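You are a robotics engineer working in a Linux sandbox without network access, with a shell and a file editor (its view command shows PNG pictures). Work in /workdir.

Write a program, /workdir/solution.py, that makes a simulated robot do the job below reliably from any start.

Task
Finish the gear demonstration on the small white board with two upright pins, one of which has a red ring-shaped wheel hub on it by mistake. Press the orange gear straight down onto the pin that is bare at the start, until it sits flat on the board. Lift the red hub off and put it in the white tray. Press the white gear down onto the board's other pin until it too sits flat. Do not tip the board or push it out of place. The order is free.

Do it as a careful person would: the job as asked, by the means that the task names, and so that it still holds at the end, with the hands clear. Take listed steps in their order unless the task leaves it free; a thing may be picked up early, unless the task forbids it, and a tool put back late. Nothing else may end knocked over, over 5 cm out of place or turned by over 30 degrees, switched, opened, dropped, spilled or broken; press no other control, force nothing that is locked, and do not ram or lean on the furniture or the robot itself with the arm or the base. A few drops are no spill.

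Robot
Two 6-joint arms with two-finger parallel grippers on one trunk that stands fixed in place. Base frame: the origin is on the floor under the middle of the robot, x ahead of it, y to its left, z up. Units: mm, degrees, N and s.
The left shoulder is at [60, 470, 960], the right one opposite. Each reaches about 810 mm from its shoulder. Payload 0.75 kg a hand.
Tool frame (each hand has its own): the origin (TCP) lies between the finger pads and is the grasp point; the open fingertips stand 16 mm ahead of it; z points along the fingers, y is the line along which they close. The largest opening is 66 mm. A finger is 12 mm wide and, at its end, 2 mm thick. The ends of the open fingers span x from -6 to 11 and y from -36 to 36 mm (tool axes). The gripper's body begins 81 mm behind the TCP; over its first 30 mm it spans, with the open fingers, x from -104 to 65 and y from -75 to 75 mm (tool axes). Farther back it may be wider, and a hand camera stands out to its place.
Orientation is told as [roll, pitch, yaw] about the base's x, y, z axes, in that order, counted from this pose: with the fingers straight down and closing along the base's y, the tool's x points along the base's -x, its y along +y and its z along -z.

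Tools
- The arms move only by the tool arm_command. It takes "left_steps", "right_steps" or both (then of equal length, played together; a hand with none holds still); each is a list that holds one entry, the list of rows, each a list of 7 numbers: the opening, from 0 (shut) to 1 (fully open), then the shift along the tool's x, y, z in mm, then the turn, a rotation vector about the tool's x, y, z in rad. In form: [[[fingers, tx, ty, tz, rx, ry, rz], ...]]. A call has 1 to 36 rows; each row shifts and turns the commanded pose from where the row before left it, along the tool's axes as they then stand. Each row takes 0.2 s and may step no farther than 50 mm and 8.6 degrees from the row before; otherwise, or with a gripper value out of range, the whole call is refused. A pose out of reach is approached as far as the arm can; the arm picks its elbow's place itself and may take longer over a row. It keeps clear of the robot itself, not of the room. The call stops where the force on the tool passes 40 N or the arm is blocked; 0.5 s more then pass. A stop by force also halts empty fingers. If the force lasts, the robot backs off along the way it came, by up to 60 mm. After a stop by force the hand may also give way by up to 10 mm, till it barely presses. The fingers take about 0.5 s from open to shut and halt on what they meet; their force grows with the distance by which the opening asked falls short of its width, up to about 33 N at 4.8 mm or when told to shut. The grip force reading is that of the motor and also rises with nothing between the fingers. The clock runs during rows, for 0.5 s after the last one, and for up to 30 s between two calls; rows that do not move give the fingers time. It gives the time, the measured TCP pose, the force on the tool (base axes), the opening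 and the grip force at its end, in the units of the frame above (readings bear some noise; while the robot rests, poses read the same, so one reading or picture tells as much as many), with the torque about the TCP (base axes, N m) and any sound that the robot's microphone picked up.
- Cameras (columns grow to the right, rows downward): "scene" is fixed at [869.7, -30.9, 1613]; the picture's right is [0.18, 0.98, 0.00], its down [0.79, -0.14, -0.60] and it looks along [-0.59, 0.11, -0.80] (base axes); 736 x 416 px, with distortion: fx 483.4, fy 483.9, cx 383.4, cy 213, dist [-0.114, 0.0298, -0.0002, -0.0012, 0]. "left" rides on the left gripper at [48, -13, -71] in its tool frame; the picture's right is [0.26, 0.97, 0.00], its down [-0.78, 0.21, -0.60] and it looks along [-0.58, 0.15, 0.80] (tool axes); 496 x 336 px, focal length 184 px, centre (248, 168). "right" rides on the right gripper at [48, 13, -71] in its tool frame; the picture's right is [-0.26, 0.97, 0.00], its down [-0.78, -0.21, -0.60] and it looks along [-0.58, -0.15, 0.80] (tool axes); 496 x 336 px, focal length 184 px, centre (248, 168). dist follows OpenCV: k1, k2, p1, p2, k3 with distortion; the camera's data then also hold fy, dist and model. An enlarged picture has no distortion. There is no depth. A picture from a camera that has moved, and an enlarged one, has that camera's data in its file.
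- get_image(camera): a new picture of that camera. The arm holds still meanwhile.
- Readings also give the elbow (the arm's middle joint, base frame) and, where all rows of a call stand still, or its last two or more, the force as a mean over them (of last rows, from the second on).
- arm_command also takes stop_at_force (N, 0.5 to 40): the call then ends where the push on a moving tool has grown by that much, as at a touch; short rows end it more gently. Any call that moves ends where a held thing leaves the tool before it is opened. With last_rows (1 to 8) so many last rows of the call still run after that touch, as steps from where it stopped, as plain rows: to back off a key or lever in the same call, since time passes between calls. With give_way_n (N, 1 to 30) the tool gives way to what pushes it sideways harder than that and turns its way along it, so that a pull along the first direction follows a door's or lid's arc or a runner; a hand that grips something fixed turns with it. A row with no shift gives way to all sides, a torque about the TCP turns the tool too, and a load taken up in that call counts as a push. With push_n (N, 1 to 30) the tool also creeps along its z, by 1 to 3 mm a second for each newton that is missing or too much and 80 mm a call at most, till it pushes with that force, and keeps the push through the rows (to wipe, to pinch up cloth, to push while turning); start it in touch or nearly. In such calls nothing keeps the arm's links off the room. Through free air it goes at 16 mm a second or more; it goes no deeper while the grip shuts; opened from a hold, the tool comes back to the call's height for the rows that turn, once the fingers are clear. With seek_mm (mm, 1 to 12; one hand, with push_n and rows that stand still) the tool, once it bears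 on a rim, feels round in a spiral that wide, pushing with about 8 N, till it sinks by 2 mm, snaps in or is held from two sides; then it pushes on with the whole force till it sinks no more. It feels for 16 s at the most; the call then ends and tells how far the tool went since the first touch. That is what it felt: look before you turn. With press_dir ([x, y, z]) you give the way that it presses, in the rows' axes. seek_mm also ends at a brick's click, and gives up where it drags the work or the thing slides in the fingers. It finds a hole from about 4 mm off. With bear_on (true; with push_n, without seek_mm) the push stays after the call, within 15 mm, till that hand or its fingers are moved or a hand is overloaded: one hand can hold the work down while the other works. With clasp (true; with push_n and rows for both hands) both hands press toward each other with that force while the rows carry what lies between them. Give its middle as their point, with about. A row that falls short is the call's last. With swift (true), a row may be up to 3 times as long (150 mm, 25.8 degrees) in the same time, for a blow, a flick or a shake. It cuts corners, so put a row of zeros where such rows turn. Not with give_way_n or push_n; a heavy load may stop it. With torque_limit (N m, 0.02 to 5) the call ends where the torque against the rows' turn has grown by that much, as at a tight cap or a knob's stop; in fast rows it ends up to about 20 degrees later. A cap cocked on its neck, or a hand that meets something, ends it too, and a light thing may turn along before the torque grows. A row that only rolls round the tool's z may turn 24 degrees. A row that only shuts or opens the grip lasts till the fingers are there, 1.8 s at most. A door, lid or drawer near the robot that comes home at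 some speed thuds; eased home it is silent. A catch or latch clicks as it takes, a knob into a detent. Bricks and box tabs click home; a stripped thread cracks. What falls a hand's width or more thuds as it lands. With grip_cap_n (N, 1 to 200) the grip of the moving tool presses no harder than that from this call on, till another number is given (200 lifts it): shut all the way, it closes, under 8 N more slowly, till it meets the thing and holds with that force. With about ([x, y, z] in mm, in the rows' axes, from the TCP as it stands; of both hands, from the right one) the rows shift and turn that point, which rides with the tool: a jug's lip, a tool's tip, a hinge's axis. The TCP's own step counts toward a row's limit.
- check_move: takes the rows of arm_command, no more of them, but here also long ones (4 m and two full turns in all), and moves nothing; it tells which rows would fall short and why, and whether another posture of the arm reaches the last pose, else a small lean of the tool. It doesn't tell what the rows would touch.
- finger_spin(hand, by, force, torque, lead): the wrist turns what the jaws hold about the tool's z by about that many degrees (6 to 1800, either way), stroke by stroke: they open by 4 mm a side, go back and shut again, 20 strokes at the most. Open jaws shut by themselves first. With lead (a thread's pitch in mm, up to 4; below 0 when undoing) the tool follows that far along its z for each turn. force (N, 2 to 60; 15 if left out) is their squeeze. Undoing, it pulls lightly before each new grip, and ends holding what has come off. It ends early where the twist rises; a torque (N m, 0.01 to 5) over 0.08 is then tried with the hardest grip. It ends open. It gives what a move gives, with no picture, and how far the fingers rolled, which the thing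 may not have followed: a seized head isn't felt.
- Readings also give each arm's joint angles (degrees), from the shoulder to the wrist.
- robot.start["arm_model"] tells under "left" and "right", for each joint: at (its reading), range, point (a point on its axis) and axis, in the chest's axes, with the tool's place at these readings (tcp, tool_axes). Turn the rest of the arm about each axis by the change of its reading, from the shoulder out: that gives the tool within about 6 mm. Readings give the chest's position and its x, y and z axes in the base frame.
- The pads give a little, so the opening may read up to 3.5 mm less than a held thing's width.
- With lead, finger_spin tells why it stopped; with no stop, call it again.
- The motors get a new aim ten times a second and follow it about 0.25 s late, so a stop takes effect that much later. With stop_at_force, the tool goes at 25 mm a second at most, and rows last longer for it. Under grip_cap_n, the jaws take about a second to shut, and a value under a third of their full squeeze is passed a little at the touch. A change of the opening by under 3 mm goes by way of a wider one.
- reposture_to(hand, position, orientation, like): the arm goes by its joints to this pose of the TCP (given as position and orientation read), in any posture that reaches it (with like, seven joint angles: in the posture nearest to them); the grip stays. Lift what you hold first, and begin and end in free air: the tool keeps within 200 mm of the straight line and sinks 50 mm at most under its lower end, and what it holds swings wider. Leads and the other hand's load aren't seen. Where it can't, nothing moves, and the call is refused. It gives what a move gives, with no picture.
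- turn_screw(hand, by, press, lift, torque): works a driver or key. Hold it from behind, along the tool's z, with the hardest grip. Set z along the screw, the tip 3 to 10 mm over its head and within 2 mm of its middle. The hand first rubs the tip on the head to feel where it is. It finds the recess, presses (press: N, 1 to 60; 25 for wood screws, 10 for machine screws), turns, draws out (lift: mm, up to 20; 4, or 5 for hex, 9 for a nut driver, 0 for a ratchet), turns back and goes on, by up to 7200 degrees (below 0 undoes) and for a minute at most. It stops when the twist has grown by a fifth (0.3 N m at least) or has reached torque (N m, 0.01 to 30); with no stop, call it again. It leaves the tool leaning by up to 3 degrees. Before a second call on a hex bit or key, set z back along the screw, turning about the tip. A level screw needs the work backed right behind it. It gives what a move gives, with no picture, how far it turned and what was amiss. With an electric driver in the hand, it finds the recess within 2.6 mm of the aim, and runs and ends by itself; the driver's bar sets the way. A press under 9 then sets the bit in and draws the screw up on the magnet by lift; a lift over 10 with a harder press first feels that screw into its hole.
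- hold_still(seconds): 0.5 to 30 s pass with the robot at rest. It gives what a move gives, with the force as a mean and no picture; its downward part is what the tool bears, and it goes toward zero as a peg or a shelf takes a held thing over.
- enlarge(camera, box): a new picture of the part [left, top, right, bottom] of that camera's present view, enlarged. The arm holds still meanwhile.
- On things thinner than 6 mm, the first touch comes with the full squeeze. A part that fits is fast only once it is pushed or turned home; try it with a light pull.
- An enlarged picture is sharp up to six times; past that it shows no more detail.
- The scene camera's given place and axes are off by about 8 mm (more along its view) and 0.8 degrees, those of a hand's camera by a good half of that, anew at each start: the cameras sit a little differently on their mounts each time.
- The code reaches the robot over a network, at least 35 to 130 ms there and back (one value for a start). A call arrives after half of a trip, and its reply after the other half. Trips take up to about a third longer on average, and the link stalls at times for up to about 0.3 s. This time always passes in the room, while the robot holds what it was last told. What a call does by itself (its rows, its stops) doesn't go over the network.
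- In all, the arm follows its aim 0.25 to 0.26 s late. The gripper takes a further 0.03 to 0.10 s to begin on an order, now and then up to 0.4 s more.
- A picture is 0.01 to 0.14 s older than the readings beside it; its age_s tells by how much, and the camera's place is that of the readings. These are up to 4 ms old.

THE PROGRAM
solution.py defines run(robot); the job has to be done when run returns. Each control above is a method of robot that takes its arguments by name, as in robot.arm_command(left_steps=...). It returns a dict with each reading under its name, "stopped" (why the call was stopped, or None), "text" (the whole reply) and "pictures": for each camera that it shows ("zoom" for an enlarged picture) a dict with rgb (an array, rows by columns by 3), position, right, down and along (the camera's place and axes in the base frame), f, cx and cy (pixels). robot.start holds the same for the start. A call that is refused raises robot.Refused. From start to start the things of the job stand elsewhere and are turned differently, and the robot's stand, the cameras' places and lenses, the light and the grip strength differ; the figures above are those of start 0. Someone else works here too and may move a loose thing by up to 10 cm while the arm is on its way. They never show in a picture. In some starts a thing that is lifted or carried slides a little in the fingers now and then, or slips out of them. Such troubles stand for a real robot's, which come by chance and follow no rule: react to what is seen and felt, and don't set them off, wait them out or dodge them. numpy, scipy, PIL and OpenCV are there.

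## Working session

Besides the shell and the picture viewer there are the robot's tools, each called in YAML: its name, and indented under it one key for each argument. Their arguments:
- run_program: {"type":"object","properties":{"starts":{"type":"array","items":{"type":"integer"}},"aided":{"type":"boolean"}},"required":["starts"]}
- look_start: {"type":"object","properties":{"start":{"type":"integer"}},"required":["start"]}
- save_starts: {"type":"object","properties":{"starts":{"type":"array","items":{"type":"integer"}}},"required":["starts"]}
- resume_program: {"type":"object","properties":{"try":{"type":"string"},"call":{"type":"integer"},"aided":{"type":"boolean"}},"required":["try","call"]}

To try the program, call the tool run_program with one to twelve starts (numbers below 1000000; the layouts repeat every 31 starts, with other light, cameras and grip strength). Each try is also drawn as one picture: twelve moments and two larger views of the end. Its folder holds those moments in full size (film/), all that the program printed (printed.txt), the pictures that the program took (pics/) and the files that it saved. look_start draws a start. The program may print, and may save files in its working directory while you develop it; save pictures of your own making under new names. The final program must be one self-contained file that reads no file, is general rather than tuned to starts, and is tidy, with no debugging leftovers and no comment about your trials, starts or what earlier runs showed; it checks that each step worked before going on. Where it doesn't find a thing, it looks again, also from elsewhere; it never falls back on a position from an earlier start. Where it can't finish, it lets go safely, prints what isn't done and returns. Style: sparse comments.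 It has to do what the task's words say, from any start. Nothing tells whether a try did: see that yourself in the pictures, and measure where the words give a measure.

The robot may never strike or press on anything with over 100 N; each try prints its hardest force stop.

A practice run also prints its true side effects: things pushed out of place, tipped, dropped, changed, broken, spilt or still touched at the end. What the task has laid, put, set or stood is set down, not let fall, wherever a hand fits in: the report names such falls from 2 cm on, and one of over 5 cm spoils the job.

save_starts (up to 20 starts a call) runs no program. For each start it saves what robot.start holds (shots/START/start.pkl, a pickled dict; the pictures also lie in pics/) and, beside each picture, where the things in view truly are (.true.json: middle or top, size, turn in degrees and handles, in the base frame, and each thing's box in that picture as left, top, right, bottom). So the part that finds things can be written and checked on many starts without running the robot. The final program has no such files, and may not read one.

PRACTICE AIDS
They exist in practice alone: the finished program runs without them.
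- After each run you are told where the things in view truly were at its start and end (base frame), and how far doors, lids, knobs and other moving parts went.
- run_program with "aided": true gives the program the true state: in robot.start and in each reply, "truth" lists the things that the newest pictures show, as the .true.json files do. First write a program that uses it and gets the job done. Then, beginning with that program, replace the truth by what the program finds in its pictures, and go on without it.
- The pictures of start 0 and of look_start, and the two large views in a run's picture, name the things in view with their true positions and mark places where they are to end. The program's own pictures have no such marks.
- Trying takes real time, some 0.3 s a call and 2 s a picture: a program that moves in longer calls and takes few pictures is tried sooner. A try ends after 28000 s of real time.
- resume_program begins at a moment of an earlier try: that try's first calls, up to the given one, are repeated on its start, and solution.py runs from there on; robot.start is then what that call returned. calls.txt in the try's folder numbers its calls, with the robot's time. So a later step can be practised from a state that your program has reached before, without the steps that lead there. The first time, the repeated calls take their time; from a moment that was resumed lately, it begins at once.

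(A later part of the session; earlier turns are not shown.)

```bash
cd /workdir && cat src/b_arm.py src/c_eye.py
```

```text
# ---------------------------------------------------------------- arm

FINGERS_DOWN = np.diag([-1.0, 1.0, -1.0])
JOINTS = [0, 1, 3, 4, 5, 6]
DEAD_BAND = np.radians([0.15, 1.3, 0.5, 0.17, 0.25, 0.2])
SAG = np.radians([0.0, -1.7, -0.7, 0.0, 0.0, 0.0])
RUN_UP = np.radians([0.9, 0.8, 1.4, 1.3, -1.5, 1.3])
EASY_REACH, LONGEST_REACH = 578.0, 597.0
FULL_OPENING = 66.0


def attitude(azimuth, lean):
    """Fingers down but leaning out toward the azimuth, closing horizontally."""
    return turn("z", azimuth) @ turn("y", -lean) @ FINGERS_DOWN


def between(a, b, pace, swing=6.0):
    spin = to_rotvec(a.R.T @ b.R)
    count = int(max(np.linalg.norm(b.t - a.t) / pace, np.degrees(np.linalg.norm(spin)) / swing)) + 1
    return [Pose(a.t + (b.t - a.t) * k / count, a.R @ from_rotvec(spin * k / count))
            for k in range(1, count + 1)]


class Arm:
    """Moves one arm, allowing for the sag and the friction of each joint."""

    def __init__(self, robot, side):
        self.robot, self.side = robot, side
        model = robot.start["arm_model"][side]
        chest = Pose(robot.start["chest position"], np.transpose(robot.start["chest axes"]))
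        self.zero = np.radians(model["at"])[JOINTS]
        self.limits = np.radians(model["range"])[JOINTS]
        self.points = chest @ np.array(model["point"])[JOINTS]
        axes = np.array(model["axis"])[JOINTS] @ chest.R.T
        self.axes = axes / np.linalg.norm(axes, axis=1, keepdims=True)
        self.home = chest @ Pose(model["tcp"], Rotation.from_matrix(np.transpose(model["tool_axes"])).as_matrix())
        self.shoulder, self.wrist = self.points[1], self.home.inverse() @ self.points[4]
        self.level, self.rise = np.eye(3), 0.0
        self.joints = self.zero
        self.take(robot.start)
        self.opening = FULL_OPENING
        self.drift, self.play = np.zeros(6), np.zeros(6)
        self.command = self.aim(self.joints, self.play)

    def take(self, reply):
        side = self.side
        self.read = Pose(reply[side + "_position"], turn("xyz", reply[side + "_orientation"]) @ FINGERS_DOWN)
        self.width, self.force = reply[side + "_width"], np.array(reply[side + "_wrist_force"])
        self.joints = self.solve(self.read, np.radians(reply[side + "_joint angles"])[JOINTS])

    @property
    def tool(self):
        """The reading, with its height and tilt corrected by what the camera has seen."""
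        return Pose(self.read.t + self.rise * UP, self.read.R @ self.level)

    def as_read(self, tool):
        return Pose(tool.t - self.rise * UP, tool.R @ self.level.T)

    def forward(self, joints):
        moved, axes, points = Pose(), [], []
        for axis, point, angle in zip(self.axes, self.points, joints - self.zero):
            axes.append(moved.R @ axis)
            points.append(moved @ point)
            spin = from_rotvec(axis * angle)
            moved = moved @ Pose(point - spin @ point, spin)
        pose = moved @ self.home
        return pose, np.hstack([np.cross(axes, pose.t - points), axes]).T

    def solve(self, pose, joints):
        for _ in range(40):
            now, jacobian = self.forward(joints)
            step = np.linalg.lstsq(jacobian, np.r_[pose.t - now.t, to_rotvec(pose.R @ now.R.T)], rcond=None)[0]
            joints = joints + step * min(1.0, 0.25 / (abs(step).max() + 1e-12))
            if abs(step).max() < 1e-5:
                break
        return joints

    def stretch(self, tool):
        return float(np.linalg.norm(self.as_read(tool) @ self.wrist - self.shoulder))

    def azimuth(self, point):
        return heading(np.subtract(point[:2], self.shoulder[:2]))

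    def pulled_in(self, tool, reach):
        for _ in range(200):
            if self.stretch(tool) <= reach:
                break
            tool = tool.shifted(-3 * turn("z", self.azimuth(tool.t))[:, 0])
        return tool

    def aim(self, joints, play):
        """The command that brings the joints to these angles; play: the way each last turned."""
        lever = np.ones(6)
        lever[1] = gap(self.forward(joints)[0].t, self.shoulder) / 600
        return self.forward(joints + self.drift + lever * (SAG + play * DEAD_BAND))[0]

    def send(self, commands):
        rows = []
        for command in commands:
            for pose in between(self.command, command, 48.0, 8.3):
                step = self.command.inverse() @ pose
                rows.append([self.opening / FULL_OPENING, *step.t.tolist(), *to_rotvec(step.R).tolist()])
                self.command = pose
        for first in range(0, len(rows), 36):
            reply = self.robot.arm_command(**{self.side + "_steps": [rows[first:first + 36]]})
            self.take(reply)
            if reply["stopped"]:
                self.command = self.aim(self.joints, self.play)
                raise Failure(f"the {self.side} arm was stopped: {reply['stopped']}")

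    def follow(self, path, free=True):
        """Go through joint positions, one to a row."""
        commands, before = [], self.joints
        for joints in path:
            self.play = np.clip(self.play + (joints - before) / np.radians(0.08), -1, 1)
            commands.append(self.aim(joints, self.play))
            before = joints
        start = self.read
        self.send(commands)
        if free:
            gain = 0.7 if np.linalg.norm(self.read.t - start.t) > 5 else 0.45
            self.drift = self.drift + gain * np.clip(path[-1] - self.joints, -0.02, 0.02)

    def path(self, targets, pace):
        pose, path = self.read, [self.joints]
        for target in targets:
            if self.stretch(target) > LONGEST_REACH:
                raise Failure("a place is out of reach")
            for pose in between(pose, self.as_read(target), pace):
                path.append(self.solve(pose, path[-1]))
            path.append(path[-1])
        return path[1:]

    def move(self, *targets, pace=25.0, free=True):
        """Go through tool poses along straight lines."""
        self.follow(self.path(targets, pace), free)

    def settle(self, *targets):
        """Like move, but every joint arrives turning as in a descent, which makes the arm repeat well."""
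        path = self.path(targets, 25.0)[:-1]
        end = path.pop()
        self.follow(path + [end - share * RUN_UP for share in (1, 1, 1, 0.6, 0.35, 0.18, 0.08, 0.03, 0, 0)])

    def lower(self, depth, pace=2.5, aside=(0, 0)):
        """Go down; the soft joints turn any excess into about a newton per mm."""
        end = self.command.shifted([*aside, -depth])
        self.send([pose.shifted([*(end.t - pose.t)[:2], 0]) for pose in between(self.command, end, pace)] + [end])

    def unload(self):
        """Stay put, but stop pressing."""
        self.send([self.aim(self.joints, 0.5 * self.play)] * 2)

    def grip(self, opening, rows=4):
        self.opening = opening
        self.send([self.command] * rows)


# ---------------------------------------------------------------- hand and its camera

def enclose(pixels, size):
    """The smallest useful zoom box around pixels."""
    size = np.array(size, float)
    low, high = np.clip(pixels.min(0), 0, size), np.clip(pixels.max(0), 0, size)
    half = size * np.clip(((high - low) / size).max(), 1 / 6, 1) / 2
    middle = np.clip((low + high) / 2, half, size - half)
    return [int(round(edge)) for edge in (*(middle - half), *(middle + half))]


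def ring(pose, radius):
    return pose @ np.vstack([arc(z * UP, radius, 16)[:, :3] for z in (0, BOSS_HEIGHT)])


class Hand(Arm):
    def __init__(self, robot, side):
        super().__init__(robot, side)
        self.lens = robot.start["pictures"][side]
        self.mount = self.given_mount = self.read.inverse() @ picture_pose(self.lens)
        self.calibrated = self.levelled = self.parked = False
        self.holding, self.held = None, None

    @property
    def load(self):
        """Where the held part is."""
        return self.tool @ self.held

    def view(self, picture):
        self.read = picture_pose(picture) @ self.given_mount.inverse()
        self.joints = self.solve(self.read, self.joints)
        return View(picture, self.tool @ self.mount)

    def snapshot(self):
        return self.view(self.robot.get_image(camera=self.side)["pictures"][self.side])

    def zoom(self, points):
        local = (self.tool @ self.mount).inverse() @ points
        pixels = local[:, :2] / np.maximum(local[:, 2:], 10) * self.lens["f"] + [self.lens["cx"], self.lens["cy"]]
        box = enclose(pixels, self.lens["rgb"].shape[1::-1])
        return self.view(self.robot.enlarge(camera=self.side, box=box)["pictures"]["zoom"])

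    def calibrate(self):
        """Find where the camera truly sits, from the outline of the open fingertips."""
        view = self.zoom(ring(self.tool @ Pose(TIP_CORNER - [4, 0, 14]), 42))
        shade = view.rgb.max(2)
        view.rgb = np.dstack([100 * ramp(shade / np.percentile(shade, 75), 0.25, 0.55)] * 3).astype(np.float32)
        view.room[4:-4, 4:-4] = 10
        outline = finger_outline(self.width)
        start = best_matches(view, lambda eye: outline, [self.tool], 12)[0]
        fit = refine(view, lambda eye: outline, start, self.tool, (10, 10, 0.4, 0.4), 6)
        if fit.quality > LIKELY:
            self.mount = fit.pose.inverse() @ view.camera
            self.calibrated = True

    def relevel(self, seen, known):
        """Correct the hand's height and tilt so that a seen part gets those of the known pose."""
        tool = self.tool
        spin = rotation_onto(seen.R[:, 2], known.R[:, 2])
        place = tool.t + spin @ (seen.t - tool.t)
        self.level = self.read.R.T @ spin @ tool.R
        self.rise += known.t[2] - place[2]
        self.levelled = True
        return Pose((*place[:2], known.t[2]), spin @ seen.R)
```

```bash
cd /workdir && cat src/d_job.py
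```

```text
# ---------------------------------------------------------------- the job

GEAR_PIN = {"orange": PIN_X[0], "white": PIN_X[1]}
DISCS = {"orange": (GEAR_TIP, GEAR_HEIGHT), "white": (GEAR_TIP, GEAR_HEIGHT), "hub": (HUB_RADIUS, HUB_HEIGHT)}
BOXES = {"board": (BOARD_HALF, BOARD_HEIGHT), "tray": (TRAY_HALF, TRAY_HEIGHT)}
BODY = {"orange": GEAR_ROOT, "white": GEAR_ROOT, "hub": HUB_RADIUS}
PAD, TOE = np.array([3.5, 0.0, 14.0]), np.array([11.0, 0.0, 17.2])
BITE = 7.2
CARRY_Z = TABLE_Z + PIN_TOP + 13
LEANS = (10, 15, 20, 25, 30, 35)
WORK_MIDDLE, WORK_HALF = (480, 0), (270, 560)
ATTEMPTS = 9


def grasp_pose(part, azimuth, lean, height=GEAR_HEIGHT):
    """The tool pose with the pads astride a disc and the fingertips just clear of what it lies on."""
    R = attitude(azimuth, lean)
    t = -R @ PAD
    t[2] = height - BITE - (R @ TOE)[2]
    return Pose(part.t, rotation_onto(UP, part.R[:, 2])) @ Pose(t, R)


def at_height(pose, z):
    return Pose.flat(*pose.t[:2], z, pose.yaw)


class Job:
    def __init__(self, robot):
        self.robot = robot
        self.hands = [Hand(robot, "left"), Hand(robot, "right")]
        self.parts = {}
        self.table = None
        self.riding = {}
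        self.bad_spots = []
        self.done = set()

    # ------------------------------------------------------------ where things are

    def note(self, name, pose):
        self.parts[name] = pose
        self.riding.pop(name, None)
        if name == "board":
            self.parts.update({rider: pose @ place for rider, place in self.riding.items()})
        elif name in DISCS:
            place = self.parts["board"].inverse() @ pose
            if all(abs(place.t[:2]) < BOARD_HALF) and place.t[2] > BOARD_HEIGHT / 2:
                self.riding[name] = place

    def goal(self, name):
        if name == "hub":
            return self.parts["tray"] @ Pose(TRAY_FLOOR * UP)
        return self.parts["board"] @ Pose((GEAR_PIN[name], 0, BOARD_HEIGHT))

    def covers(self, hand, name):
        """The discs that may hide a part from a hand's camera."""
        poses = {other: hand.load if other == hand.holding else self.parts[other]
                 for other in DISCS if other != name and (other == hand.holding or other in self.riding)}
        covers = [(pose, DISCS[other][0] + 1, DISCS[other][1]) for other, pose in poses.items()]
        return covers + [(pose, BOSS_RADIUS, BOSS_HEIGHT) for other, pose in poses.items() if other != "hub"]

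    def clearance(self, points, name, flare=0.0):
        """Distance of points at a part's underside from all other things, less a flare with their height."""
        room = np.full(len(points), 1000.0)
        for other, pose in self.parts.items():
            local = pose.inverse() @ points
            size, height = DISCS.get(other) or BOXES[other]
            if other in DISCS:
                distance = np.hypot(local[:, 0], local[:, 1]) - size
            else:
                distance = np.linalg.norm(np.maximum(abs(local[:, :2]) - size, 0), axis=1)
                if other == "tray":
                    distance += np.maximum((size - abs(local[:, :2])).min(1) - 7, 0)
            above = height - local[:, 2]
            if other != name:
                room = np.where(above > 2, np.minimum(room, distance - flare * above), room)
        return room

    def overview(self, names):
        """Rough places from the scene camera; returns the names that were not seen."""
        view = View(self.robot.get_image(camera="scene")["pictures"]["scene"])
        plan = Plan(view, WORK_MIDDLE, WORK_HALF, TABLE_Z + 10)
        return [name for name in names if not self.spot(plan, name)]

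    def spot(self, plan, name):
        """Take the likeliest place of a part in a plan as its rough pose."""
        known = self.parts.get(name)
        candidates = plan.candidates(name)
        if name == "board" and known is None:
            hub = plan.candidates("hub")[0][1:3]
            candidates = [(score, x, y, yaw + 180 * (abs(wrap(heading(np.subtract(hub, (x, y))) - yaw)) > 90))
                          for score, x, y, yaw in candidates if gap((x, y), hub) < BOARD_HALF[0]]
        if not candidates or candidates[0][0] < 0.45:
            return False
        _, x, y, yaw = candidates[0]
        if known is not None:
            yaw = known.yaw + wrap(yaw - known.yaw, 180)
        pose = Pose.flat(x, y, TABLE_Z, yaw)
        if name in DISCS:
            for box, floor in (("board", BOARD_HEIGHT), ("tray", TRAY_FLOOR)):
                if box in self.parts and all(abs(self.parts[box].inverse() @ pose.t)[:2] < BOXES[box][0]):
                    pose = at_height(pose, TABLE_Z + floor)
        self.note(name, pose)
        return True

    def survey(self):
        missing = ["board", "tray", *DISCS]
        for outward in (0, 25, -20):
            for hand in self.hands:
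                self.park(hand, outward)
            missing = self.overview(missing)
            if not missing:
                break
        else:
            raise Failure("could not find: " + ", ".join(missing))
        footprints = [self.parts[name] @ corners(BOXES[name][0], 0) for name in BOXES]
        footprints += [ring(self.parts[name], BODY[name]) for name in DISCS]
        self.table = cv2.convexHull(np.vstack(footprints)[:, :2].astype(np.float32))

    def extent(self, name):
        """Points around a part, for framing it."""
        if name in DISCS:
            return ring(self.parts[name], DISCS[name][0] + 13)
        half, height = BOXES[name]
        return self.parts[name] @ np.vstack([corners(np.add(half, 15), z) for z in (0, height)])

    def see(self, hand, name, view=None, astray=False):
        """Measure a part that lies about where it is expected."""
        known = self.parts[name]
        view = view or hand.zoom(self.extent(name))
        view.camera = hand.tool @ hand.mount
        doubt = (3.0, 2.0) if hand.levelled else (10.0, 4.0)
        fit = match(view, name, known, self.covers(hand, name), doubt, astray)
        if fit.quality < LIKELY or fit.spread > (5.0 if name == "tray" else 1.0) or not has_colour(view, name, fit.pose):
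            return False
        pose = fit.pose
        flat = pose.tilt < 3 and abs(pose.t[2] - known.t[2]) < 4 and known.tilt < 0.01
        if name == "tray":
            pose = at_height(pose, TABLE_Z)
        elif flat or name == "board" or not hand.levelled:
            pose = hand.relevel(pose, known)
        self.note(name, pose)
        return True

    def see_load(self, hand, view=None):
        """Measure how the held part sits in the fingers."""
        name = hand.holding
        if hand.width > 2 * BODY[name] - 12:
            view = view or hand.zoom(ring(hand.load, DISCS[name][0] + 12))
            fit = match(view, name, hand.load, astray=True)
            if fit.quality > LIKELY and np.linalg.norm(hand.tool.inverse() @ fit.pose.t - PAD) < 25:
                hand.held = hand.tool.inverse() @ fit.pose
                return
        raise Failure(f"lost hold of the {name}")

    def hover(self, hand, name, point=None):
        """Go to where the camera sees a part between the fingers."""
        point = self.parts[name].t if point is None else point
        azimuth = hand.azimuth(point)
        if hand.holding:
            lean = np.degrees(np.arccos(-hand.tool.R[2, 2]))
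            pose = grasp_pose(Pose((*point[:2], CARRY_Z + 4)), azimuth, lean)
        else:
            pose = grasp_pose(Pose((*point[:2], max(point[2], TABLE_Z + BOARD_HEIGHT))), azimuth,
                              self.lean(hand, point) or LEANS[-2])
            pose = pose.shifted(-pose.R[:, 2] * (50 if name in DISCS else 105))
        self.travel(hand, hand.pulled_in(pose, EASY_REACH + 8))

    def locate(self, hand, name):
        """Find a part: where it was, else nearby, else anywhere in the scene camera's view."""
        last = self.parts[name]
        for detour in (None, None, (70, 70), (70, -70), (-70, 70), (-70, -70)):
            if detour:
                self.note(name, last)
            self.hover(hand, name, last.t + [*detour, 0] if detour else None)
            if not hand.calibrated and not hand.levelled:
                hand.calibrate()
            if not detour and self.see(hand, name):
                return
            for _ in range(2):
                plan = Plan(hand.snapshot(), self.parts[name].t, (165, 165), TABLE_Z + BOXES.get(name, (0, 9))[1],
                            self.covers(hand, name))
                if not self.spot(plan, name):
                    break
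                self.hover(hand, name)
                if self.see(hand, name, astray=name in DISCS):
                    return
            if not detour:
                if not hand.holding:
                    self.park(hand)
                self.overview([name])
        raise Failure(f"could not find the {name}")

    # ------------------------------------------------------------ moving about

    def travel(self, hand, pose):
        """Rise clear of everything, then go to a pose."""
        tool = hand.tool
        lift = CARRY_Z - (hand.load.t[2] if hand.holding else (tool @ TOE)[2])
        raised = hand.pulled_in(tool.shifted(lift * UP), LONGEST_REACH)
        stops = [raised] if lift > 4 and gap(tool.t, pose.t) > 6 else []
        hand.parked = False
        hand.move(*stops, pose, pace=20 if hand.holding else 30)

    def park(self, hand, outward=0):
        azimuth = (outward - 15) * np.sign(hand.shoulder[1])
        point = hand.shoulder + 270 * turn("z", azimuth)[:, 0]
        pose = Pose((*point[:2], TABLE_Z + 190), attitude(azimuth, 5))
        if not hand.parked or outward:
            if hand.tool.t[2] < TABLE_Z + 100:
                self.travel(hand, hand.pulled_in(hand.tool.shifted(40 * UP - 60 * hand.tool.R[:, 2]), EASY_REACH))
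            hand.move(pose, pace=40)
        hand.parked = True

    def lean(self, hand, *points):
        """The least lean of the fingers with which a hand reaches all the points."""
        for lean in LEANS:
            poses = [grasp_pose(Pose((*point[:2], CARRY_Z)), hand.azimuth(point), lean) for point in points]
            if max(map(hand.stretch, poses)) < EASY_REACH:
                return lean
        return None

    def roomiest(self, hand, name, poses, opening):
        """Of several tool poses at a part, one in reach that leaves room around the fingers."""
        def merit(pose):
            fingers = pose @ [[x, s * (opening / 2 + 3), TOE[2]] for x in (-4, TOE[0]) for s in (-1, 1)]
            fingers[:, 2] = (pose @ TOE)[2] + BITE - DISCS[name][1]
            stretch = hand.stretch(pose.shifted((CARRY_Z - fingers[0, 2]) * UP))
            aside = abs(wrap(heading(-pose.R[:, 0]) - hand.azimuth(pose.t)))
            return (min(self.clearance(fingers, name, 0.55).min(), 3) - 0.05 * aside
                    - 10 * max(stretch - EASY_REACH - 10, 0))
        return max(poses, key=merit)

    def free_spot(self, name, hands):
        """A clear place on the table that the hands reach."""
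        (left, low), (right, high) = self.table[:, 0].min(0), self.table[:, 0].max(0)
        points = np.array([(x, y, TABLE_Z) for x in np.arange(left, right, 10) for y in np.arange(low, high, 10)
                           if cv2.pointPolygonTest(self.table, (float(x), float(y)), True) > 8
                           and all(gap((x, y), spot) > 50 for spot in self.bad_spots)])
        farthest = np.max([np.linalg.norm(points[:, :2] - hand.shoulder[:2], axis=1) for hand in hands], axis=0)
        merit = np.minimum(self.clearance(points, name), 62) - 0.02 * farthest - 0.5 * np.maximum(farthest - 645, 0)
        return Pose(points[merit.argmax()])

    # ------------------------------------------------------------ handling

    def pick(self, hand, name, lean):
        opening = 2 * BODY[name] + 12
        hand.opening = opening
        radial = hand.azimuth(self.parts[name].t)
        grasp = self.roomiest(hand, name, [grasp_pose(self.parts[name], radial + aside, lean, DISCS[name][1])
                                           for aside in range(-90, 91, 5)], opening)
        azimuth = heading(-grasp.R[:, 0])
        for _ in range(4):
            hand.settle(grasp.shifted(14 * UP))
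            if not self.see(hand, name):
                raise Failure(f"the {name} is not where it was")
            grasp = grasp_pose(self.parts[name], azimuth, lean, DISCS[name][1])
            if gap(grasp.t, hand.tool.t) < 2 and np.linalg.norm(to_rotvec(grasp.R.T @ hand.tool.R)) < 0.025:
                break
        else:
            raise Failure(f"could not line up with the {name}")
        hand.lower(hand.tool.t[2] - grasp.t[2], 4)
        if hand.tool.t[2] - grasp.t[2] > 0.7:
            hand.lower(min(hand.tool.t[2] - grasp.t[2], 3))
        if hand.tool.t[2] - grasp.t[2] > 2.5:
            raise Failure(f"the fingers met something beside the {name}")
        hand.holding, hand.held = name, hand.tool.inverse() @ self.parts[name]
        hand.grip(0, 5)
        if abs(hand.width + 1.5 - 2 * BODY[name]) > 4:
            raise Failure(f"the grip on the {name} is wrong")
        self.riding.pop(name, None)
        hand.move(hand.tool.shifted((CARRY_Z - hand.load.t[2]) * UP), pace=8)
        self.see_load(hand)

    def poses_over(self, hand, name, place, yaws):
        """The best tool pose that lays the held part at a place, turned to one of the yaws."""
        poses = [Pose(place.t, turn("z", yaw)) @ hand.held.inverse() for yaw in yaws]
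        return self.roomiest(hand, name, poses, 2 * BODY[name] + 7)

    def release(self, hand):
        name, load = hand.holding, hand.load
        hand.unload()
        hand.grip(2 * BODY[name] + 7)
        hand.holding = None
        hand.move(hand.tool.shifted(22 * UP), pace=6)
        hand.opening = FULL_OPENING
        return load

    def set_down(self, hand, place):
        """Lower the held part onto a level surface and let go once that bears it."""
        name = hand.holding
        yaw = (self.poses_over(hand, name, place, range(0, 360, 5)) @ hand.held).yaw
        self.travel(hand, Pose.flat(*place.t[:2], CARRY_Z, yaw) @ hand.held.inverse())
        self.see_load(hand)
        hand.move(Pose.flat(*place.t[:2], place.t[2] + 6, yaw) @ hand.held.inverse(), pace=6, free=False)
        for _ in range(5):
            before = hand.tool.t[2]
            depth = np.clip(hand.load.t[2] - place.t[2] + 1, 3, 7)
            hand.lower(depth)
            if before - hand.tool.t[2] < 1.2:
                break
        if abs(hand.load.t[2] - place.t[2]) > (10 if place.t[2] > TABLE_Z else 6):
            self.bad_spots.append(place.t)
            raise Failure(f"no level place for the {name}")
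        self.note(name, at_height(self.release(hand), place.t[2]))

    def see_over(self, hand, box):
        """Measure the held part and the board or tray under it in one picture."""
        view = hand.zoom(np.vstack([self.extent(box), ring(hand.load, GEAR_TIP + 5)]))
        self.see_load(hand, view)
        for gear in self.mounted():
            # A gear is surer to find than the plain edges of the board, so it leads the search.
            if box == "board" and self.see(hand, gear, view):
                self.parts[box] = self.parts[box].shifted((self.parts[gear].t - self.goal(gear).t) * [1, 1, 0])
                self.note(gear, self.parts[gear])
        return self.see(hand, box, view)

    def mounted(self):
        return [gear for gear in GEAR_PIN if gear in self.done]

    def mounting_yaws(self, hand):
        """Yaws of the held gear at which its teeth mesh and it leaves an end of the board in view."""
        board, yaws = self.parts["board"], np.arange(0, 360, 5)
        for gear in self.mounted():
            yaws = 2 * board.yaw - self.parts[gear].yaw + (np.arange(TEETH) + 0.5) * 360 / TEETH
        outward = heading(self.goal(hand.holding).t - board.t)
        ahead = heading(-hand.held.inverse().R[:, 0])
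        return [yaw for yaw in yaws if abs(wrap(yaw + ahead - outward)) > 24]

    def mount(self, hand):
        """Line the held gear's bore up with its pin and press it down onto the board."""
        name = hand.holding
        pin_top = TABLE_Z + PIN_TOP

        def over_pin(z):
            return Pose.flat(*self.goal(name).t[:2], z, yaw) @ hand.held.inverse()

        yaw, misses = None, 0
        for _ in range(25):
            if yaw is None:
                yaw = (self.poses_over(hand, name, self.goal(name), self.mounting_yaws(hand)) @ hand.held).yaw
                self.travel(hand, over_pin(CARRY_Z))
            before = self.parts["board"]
            if not self.see_over(hand, "board"):
                misses += 1
                if misses > 3:
                    raise Failure("the board cannot be made out under the gear")
                self.locate(hand, "board")
                yaw = None
                continue
            if gap(before.t, self.parts["board"].t) > 8 or abs(wrap(before.yaw - self.parts["board"].yaw)) > 2:
                yaw = None
                continue
            miss, height = (self.goal(name).t - hand.load.t)[:2], hand.load.t[2] - pin_top
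            if np.hypot(*miss) < 0.85 and hand.load.tilt < 1.2 and 0 < height < 5:
                hand.lower(height + 5.5, aside=miss)
                if hand.load.t[2] < pin_top - 2.5:
                    break
            hand.settle(over_pin(pin_top + 2.5))
        else:
            raise Failure(f"the {name} gear did not find its pin")
        seat = TABLE_Z + BOARD_HEIGHT
        hand.lower(hand.load.t[2] - seat + 1.5, aside=(self.goal(name).t - hand.load.t)[:2])
        for _ in range(4):
            if self.see_over(hand, "board") and hand.load.t[2] - seat < 0.5:
                break
            hand.lower(3)
        self.note(name, self.release(hand))

    def put_in_tray(self, hand):
        self.travel(hand, self.poses_over(hand, "hub", self.goal("hub"), range(0, 360, 5))
                    .shifted((CARRY_Z - TABLE_Z) * UP))
        if not self.see_over(hand, "tray"):
            self.locate(hand, "tray")
        self.set_down(hand, self.goal("hub"))

    def in_place(self, name):
        place = self.goal(name).inverse() @ self.parts[name]
        if name == "hub":
            return all(abs(place.t[:2]) < np.subtract(TRAY_HALF, HUB_RADIUS)) and place.t[2] < 3 and place.tilt < 5
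        return gap(place.t, (0, 0)) < 3 and place.t[2] < 1.5 and place.tilt < 2.5

    def check(self, hand, name):
        """Look whether a part is where it belongs."""
        box = "tray" if name == "hub" else "board"
        self.hover(hand, box)
        view = hand.zoom(self.extent(box))
        if not (self.see(hand, box, view) and self.see(hand, name, view)):
            self.locate(hand, box)
            self.locate(hand, name)
        return self.in_place(name)

    def choose(self, name):
        """The hand for a part, its lean, and whether it reaches the part's goal too."""
        source, goal = self.parts[name].t, self.goal(name).t
        for points in ((source, goal), (source, self.free_spot(name, self.hands).t)):
            leans = [self.lean(hand, *points) or np.inf for hand in self.hands]
            if min(leans) < np.inf:
                return self.hands[int(np.argmin(leans))], min(leans), points[1] is goal
        raise Failure(f"the {name} is out of reach")

    def let_go(self, hand):
        """After a mishap: put down what is still held and get clear."""
        name = hand.holding
        if name and hand.width > 2 * BODY[name] - 12 and hand.load.t[2] > self.parts[name].t[2] + 5:
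            for _ in range(3):
                with suppress(Failure):
                    self.set_down(hand, self.free_spot(name, [hand]))
                    break
        if hand.holding:
            self.note(name, at_height(hand.load, TABLE_Z))
            hand.holding = None
        with suppress(Failure):
            hand.grip(FULL_OPENING)
        with suppress(Failure):
            lift = max(CARRY_Z - (hand.tool @ TOE)[2], 0)
            hand.move(hand.pulled_in(hand.tool.shifted(lift * UP), LONGEST_REACH), pace=10)

    def attempt(self, hand, name):
        """Take a part to its goal, or to where the other hand reaches it."""
        for other in self.hands:
            if other is not hand:
                self.park(other)
        if not hand.levelled and not any(other.levelled for other in self.hands):
            self.locate(hand, "board")
        self.locate(hand, name)
        chosen, lean, direct = self.choose(name)
        if not self.in_place(name) and chosen is hand:
            self.pick(hand, name, lean)
            if not direct:
                self.set_down(hand, self.free_spot(name, self.hands))
            elif name == "hub":
                self.put_in_tray(hand)
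            else:
                self.mount(hand)
        return self.in_place(name) and self.check(hand, name)

    def bring(self, name):
        trouble = f"the {name} does not stay in place"
        for _ in range(ATTEMPTS):
            hand = self.choose(name)[0]
            try:
                if self.attempt(hand, name):
                    self.note(name, at_height(self.parts[name], self.goal(name).t[2]))
                    self.done.add(name)
                    return
            except Failure as failure:
                trouble = failure
                self.let_go(hand)
        raise Failure(trouble)


def run(robot):
    job = Job(robot)
    steps = {"orange": "the orange gear is not on its pin", "hub": "the red hub is not in the tray",
             "white": "the white gear is not on its pin"}
    try:
        job.survey()
        for name in steps:
            job.bring(name)
    except (Failure, robot.Refused) as failure:
        print("Gave up:", failure)
    for hand in job.hands:
        with suppress(Failure, robot.Refused):
            job.park(hand)
    print("Not done: " + "; ".join(text for name, text in steps.items() if name not in job.done)
          if len(job.done) < len(steps) else "Done: both gears sit on their pins and the hub is in the tray.")
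```

```bash
cd /workdir && cat dev/hooks.py dev/rep.py dev/off.py dev/sheet.py build.sh; ls runs
```

```text
# ================= dev hooks
import pickle, os, time as _time, traceback
np.set_printoptions(precision=2, suppress=True, linewidth=200)
LOG = []
_n = [0]
_T = [0.0]
_out = []
def say(*a):
    _out.append(f'{_T[0]:6.1f} ' + ' '.join(map(str, a)))
def P(pose):
    return f"{np.round(pose.t,2)} yaw {pose.yaw:.1f} tilt {pose.tilt:.2f}"
def dump(view, shape, pose, tag, covers=()):
    img = cv2.resize(np.clip(view.rgb, 0, 255).astype(np.uint8)[..., ::-1], None, fx=2, fy=2)
    for sh, po in zip(shape, pose) if isinstance(shape, list) else [(shape, pose)]:
        for u in view.outline(sh, po, covers)[1]:
            cv2.circle(img, tuple(int(round((c + .5) * 2 * 4 - 2)) for c in u), 5, (0, 160, 0), -1, cv2.LINE_AA, 2)
    _n[0] += 1
    cv2.putText(img, f'{_n[0]} {tag}', (5, 34), 0, 1.2, (255, 0, 255), 2)
    cv2.imwrite(f'fit{_n[0]:03d}.jpg', img, [cv2.IMWRITE_JPEG_QUALITY, 80])
_match = match
def match(view, name, guess, covers=(), doubt=(3.0, 2.0), astray=False):
    t = _time.process_time()
    f = _match(view, name, guess, covers, doubt, astray)
    t = _time.process_time() - t
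    dump(view, KINDS[name][0], f.pose, f'{name} {f.quality:.2f}', covers)
    MATCHES.append(dict(n=_n[0], view=getattr(view, 'index', None), name=name, guess=(guess.t, guess.R), covers=[(c[0].t, c[0].R, c[1], c[2]) for c in covers], doubt=doubt, astray=astray, fit=(f.pose.t, f.pose.R), q=f.quality))
    say(f'  #{_n[0]} {name} q {f.quality:.2f} s {f.spread:.2f}', P(f.pose), 'd', np.round(f.pose.t - guess.t, 1), f'{t:.1f}s')
    return f
MATCHES = []
_take = Arm.take
def take(self, reply):
    _T[0] = reply['time']; _take(self, reply)
Arm.take = take
_send = Arm.send
def send(self, commands):
    try:
        _send(self, commands)
    finally:
        say(f'     {self.side[0]} n{len(commands)} tool', np.round(self.tool.t, 1), 'cmd-read', np.round(self.command.t - self.read.t, 1), 'F', self.force, 'w', self.width)
Arm.send = send
LAGS = []
_follow = Arm.follow
def follow(self, path, free=True):
    _follow(self, path, free)
    if free: LAGS.append((self.side, self.joints.copy(), self.solve(self.command, self.joints) - self.joints, self.play.copy(), path[-1] - self.joints))
Arm.follow = follow
def _wrapmove(n):
    f = getattr(Arm, n)
    def g(self, *t, **o):
        f(self, *t, **o)
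        _out[-1] += f' {n} err {np.round(self.tool.t - t[-1].t, 2)} {np.round(np.degrees(to_rotvec(self.tool.R @ t[-1].R.T)), 1)}'
    setattr(Arm, n, g)
_wrapmove('move'); _wrapmove('settle')
_view = Hand.view
def view(self, picture):
    v = _view(self, picture)
    v.index = len(LOG)
    LOG.append(dict(pic=picture, cam=(v.camera.t, v.camera.R), tool=(self.tool.t, self.tool.R), side=self.side, width=self.width))
    return v
Hand.view = view
def _fmt(x):
    return x.side if isinstance(x, Arm) else P(x) if isinstance(x, Pose) else x if isinstance(x, (str, int, float, list, bool)) else ''
def _trace(cls, n, after=None):
    f = getattr(cls, n)
    def g(self, *a, **k):
        if not after: say(n.upper(), *[_fmt(x) for x in a])
        try:
            r = f(self, *a, **k)
        except Failure as e:
            say('!! FAIL in', n, e); raise
        if after: say(*after(self, r, *a))
        return r
    setattr(cls, n, g)
for _x in 'bring locate pick set_down mount put_in_tray let_go release check overview'.split(): _trace(Job, _x)
_trace(Hand, 'calibrate', lambda s, r: ('calibrate', s.side, s.calibrated, s.mount.t - s.given_mount.t))
_trace(Job, 'spot', lambda s, r, plan, name: ('  spot', name, r, P(s.parts[name]) if r else '', np.round([c[0] for c in plan.candidates(name)], 2)))
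_trace(Job, 'see_over', lambda s, r, h, box: ('  OVER', box, r, 'load-goal', (s.goal(h.holding).inverse() @ h.load).t, f'tilt {h.load.tilt:.2f} held', h.held.t, f'rise {h.rise:.1f}', np.degrees(to_rotvec(h.level))))
_trace(Job, 'in_place', lambda s, r, name: ('  in_place', name, r, P(s.goal(name).inverse() @ s.parts[name])))
def save_log():
    pickle.dump(dict(views=LOG, matches=MATCHES, lags=LAGS), open('log.pkl', 'wb'))
    open('trace.txt', 'w').write('\n'.join(_out) + '\n')
_last = {}
def truth(reply):
    T = reply.get('truth') or []
    T = T.get('things', []) if isinstance(T, dict) else T
    for t in T:
        if t['name'] in ('gear board', 'sorting tray', 'wheel hub', 'bored gear'):
            k = t['name']; v = (*t['centre'], t['yaw'], t.get('tilt'))
            if k == 'bored gear':
                if v not in _last.setdefault(k, []): _last[k].append(v); say('       TRUE gear', v)
            elif _last.get(k) != v:
                _last[k] = v; say('       TRUE', k, v)
class Spy:
    def __init__(self, r): self.r = r; truth(r.start)
    def __getattr__(self, n):
        f = getattr(self.r, n)
        if n not in ('arm_command', 'get_image', 'enlarge'): return f
        def g(**k):
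            reply = f(**k); truth(reply)
            for w in ('thud', 'click', 'slip', 'left the', 'sound'):
                if w in reply.get('text', ''): say('!! TEXT', reply['text'][-300:].replace('\n', ' | ')); break
            return reply
        return g
_run = run
def run(robot):
    robot = Spy(robot)
    try:
        _run(robot)
    except Exception:
        say(traceback.format_exc()); print(traceback.format_exc()[-600:])
    finally:
        save_log()
        print(*[l for l in _out if '!!' in l][:6], sep='\n')
import sys,glob,re
for run in sorted(glob.glob('/workdir/runs/'+sys.argv[1]),key=lambda r:int(r.split('start')[1])):
    L=open(run+'/trace.txt').read().split('\n')
    print('==',run[14:],L[-2][:7],'pics',sum('#' in l for l in L))
    phase='';pend=[];out=[];n=0;low=[];slow=0
    for l in L:
        m=re.match(r' *([\d.]+) ([A-Z_]{3,}) ?(.*)',l)
        if m and m[2] in('PICK','MOUNT','SET_DOWN','RELEASE','CHECK','LET_GO','BRING'):
            if n: out.append(f'{phase}:{n}looks'); n=0
            phase=m[2]+'@'+m[1]
            if m[2] in('PICK',): out.append('['+m[3].replace('left','L').replace('right','R')+']')
            if m[2]=='LET_GO': out.append(phase)
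        if 'OVER' in l and 'OVERV' not in l: n+=1
        if 'OVER' in l and 'False' in l: out.append('OVERFALSE@'+l.split()[0])
        if 'TRUE gear board' in l: out.append(phase.split('@')[0][:4]+l.split('board')[1].replace('.0','').replace(' ','').replace('913,','')+'@'+l.split()[0])
        if '!!' in l or 'Error' in l: out.append(l.strip()[:120])
        if ' spot ' in l and float(l.split()[0])>8: out.append('spot@'+l.split()[0]+l.split()[2])
        m=re.search(r'#(\d+) (\w+) q ([\d.]+).* ([\d.]+)s$',l)
        if m:
            slow+=float(m[4])
            if float(m[3])<0.76: low.append(f'#{m[1]}{m[2][0]}{m[3]}')
    print('  ',' '.join(out)); print('   low',' '.join(low[:25]),f'cpu {slow:.0f}')
import glob,pickle,sys,os,time
for f in sorted(glob.glob('/workdir/src/*.py')): exec(compile(open(f).read(),f,'exec'))
raw_match=match
exec(open('/workdir/dev/hooks.py').read())
def log(run): return pickle.load(open(glob.glob(f'/workdir/runs/{run}')[0]+'/log.pkl','rb'))
def vw(L,i): e=L['views'][i]; return View(e['pic'],Pose(*e['cam']))
def args(L,m): return vw(L,m['view']),m['name'],Pose(*m['guess']),[(Pose(c[0],c[1]),c[2],c[3]) for c in m['covers']],m['doubt'],m['astray']
os.makedirs('/workdir/out/f',exist_ok=True); os.chdir('/workdir/out/f')
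for f in glob.glob('*.jpg'): os.remove(f)
import sys,cv2,numpy as np
cols=int(sys.argv[1]); w=int(sys.argv[2]); I=[cv2.imread(f) for f in sys.argv[3:]]
I=[cv2.resize(i,(w,int(w*336/496)),interpolation=cv2.INTER_AREA) for i in I]
while len(I)%cols: I.append(np.zeros_like(I[0]))
cv2.imwrite('out/a.png',np.vstack([np.hstack(I[k:k+cols]) for k in range(0,len(I),cols)]))
#!/bin/bash
# usage: build.sh [dev files...]
cd /workdir; cat src/*.py "$@" > solution.py; python -m py_compile solution.py && wc -l solution.py
003_start0
004_start0
005_start0
006_start0
007_start0
008_start0
009_start0
010_start0
010_start1
010_start2
010_start3
012_start3
016_start1
016_start12
016_start13
016_start17
016_start22
016_start30
```

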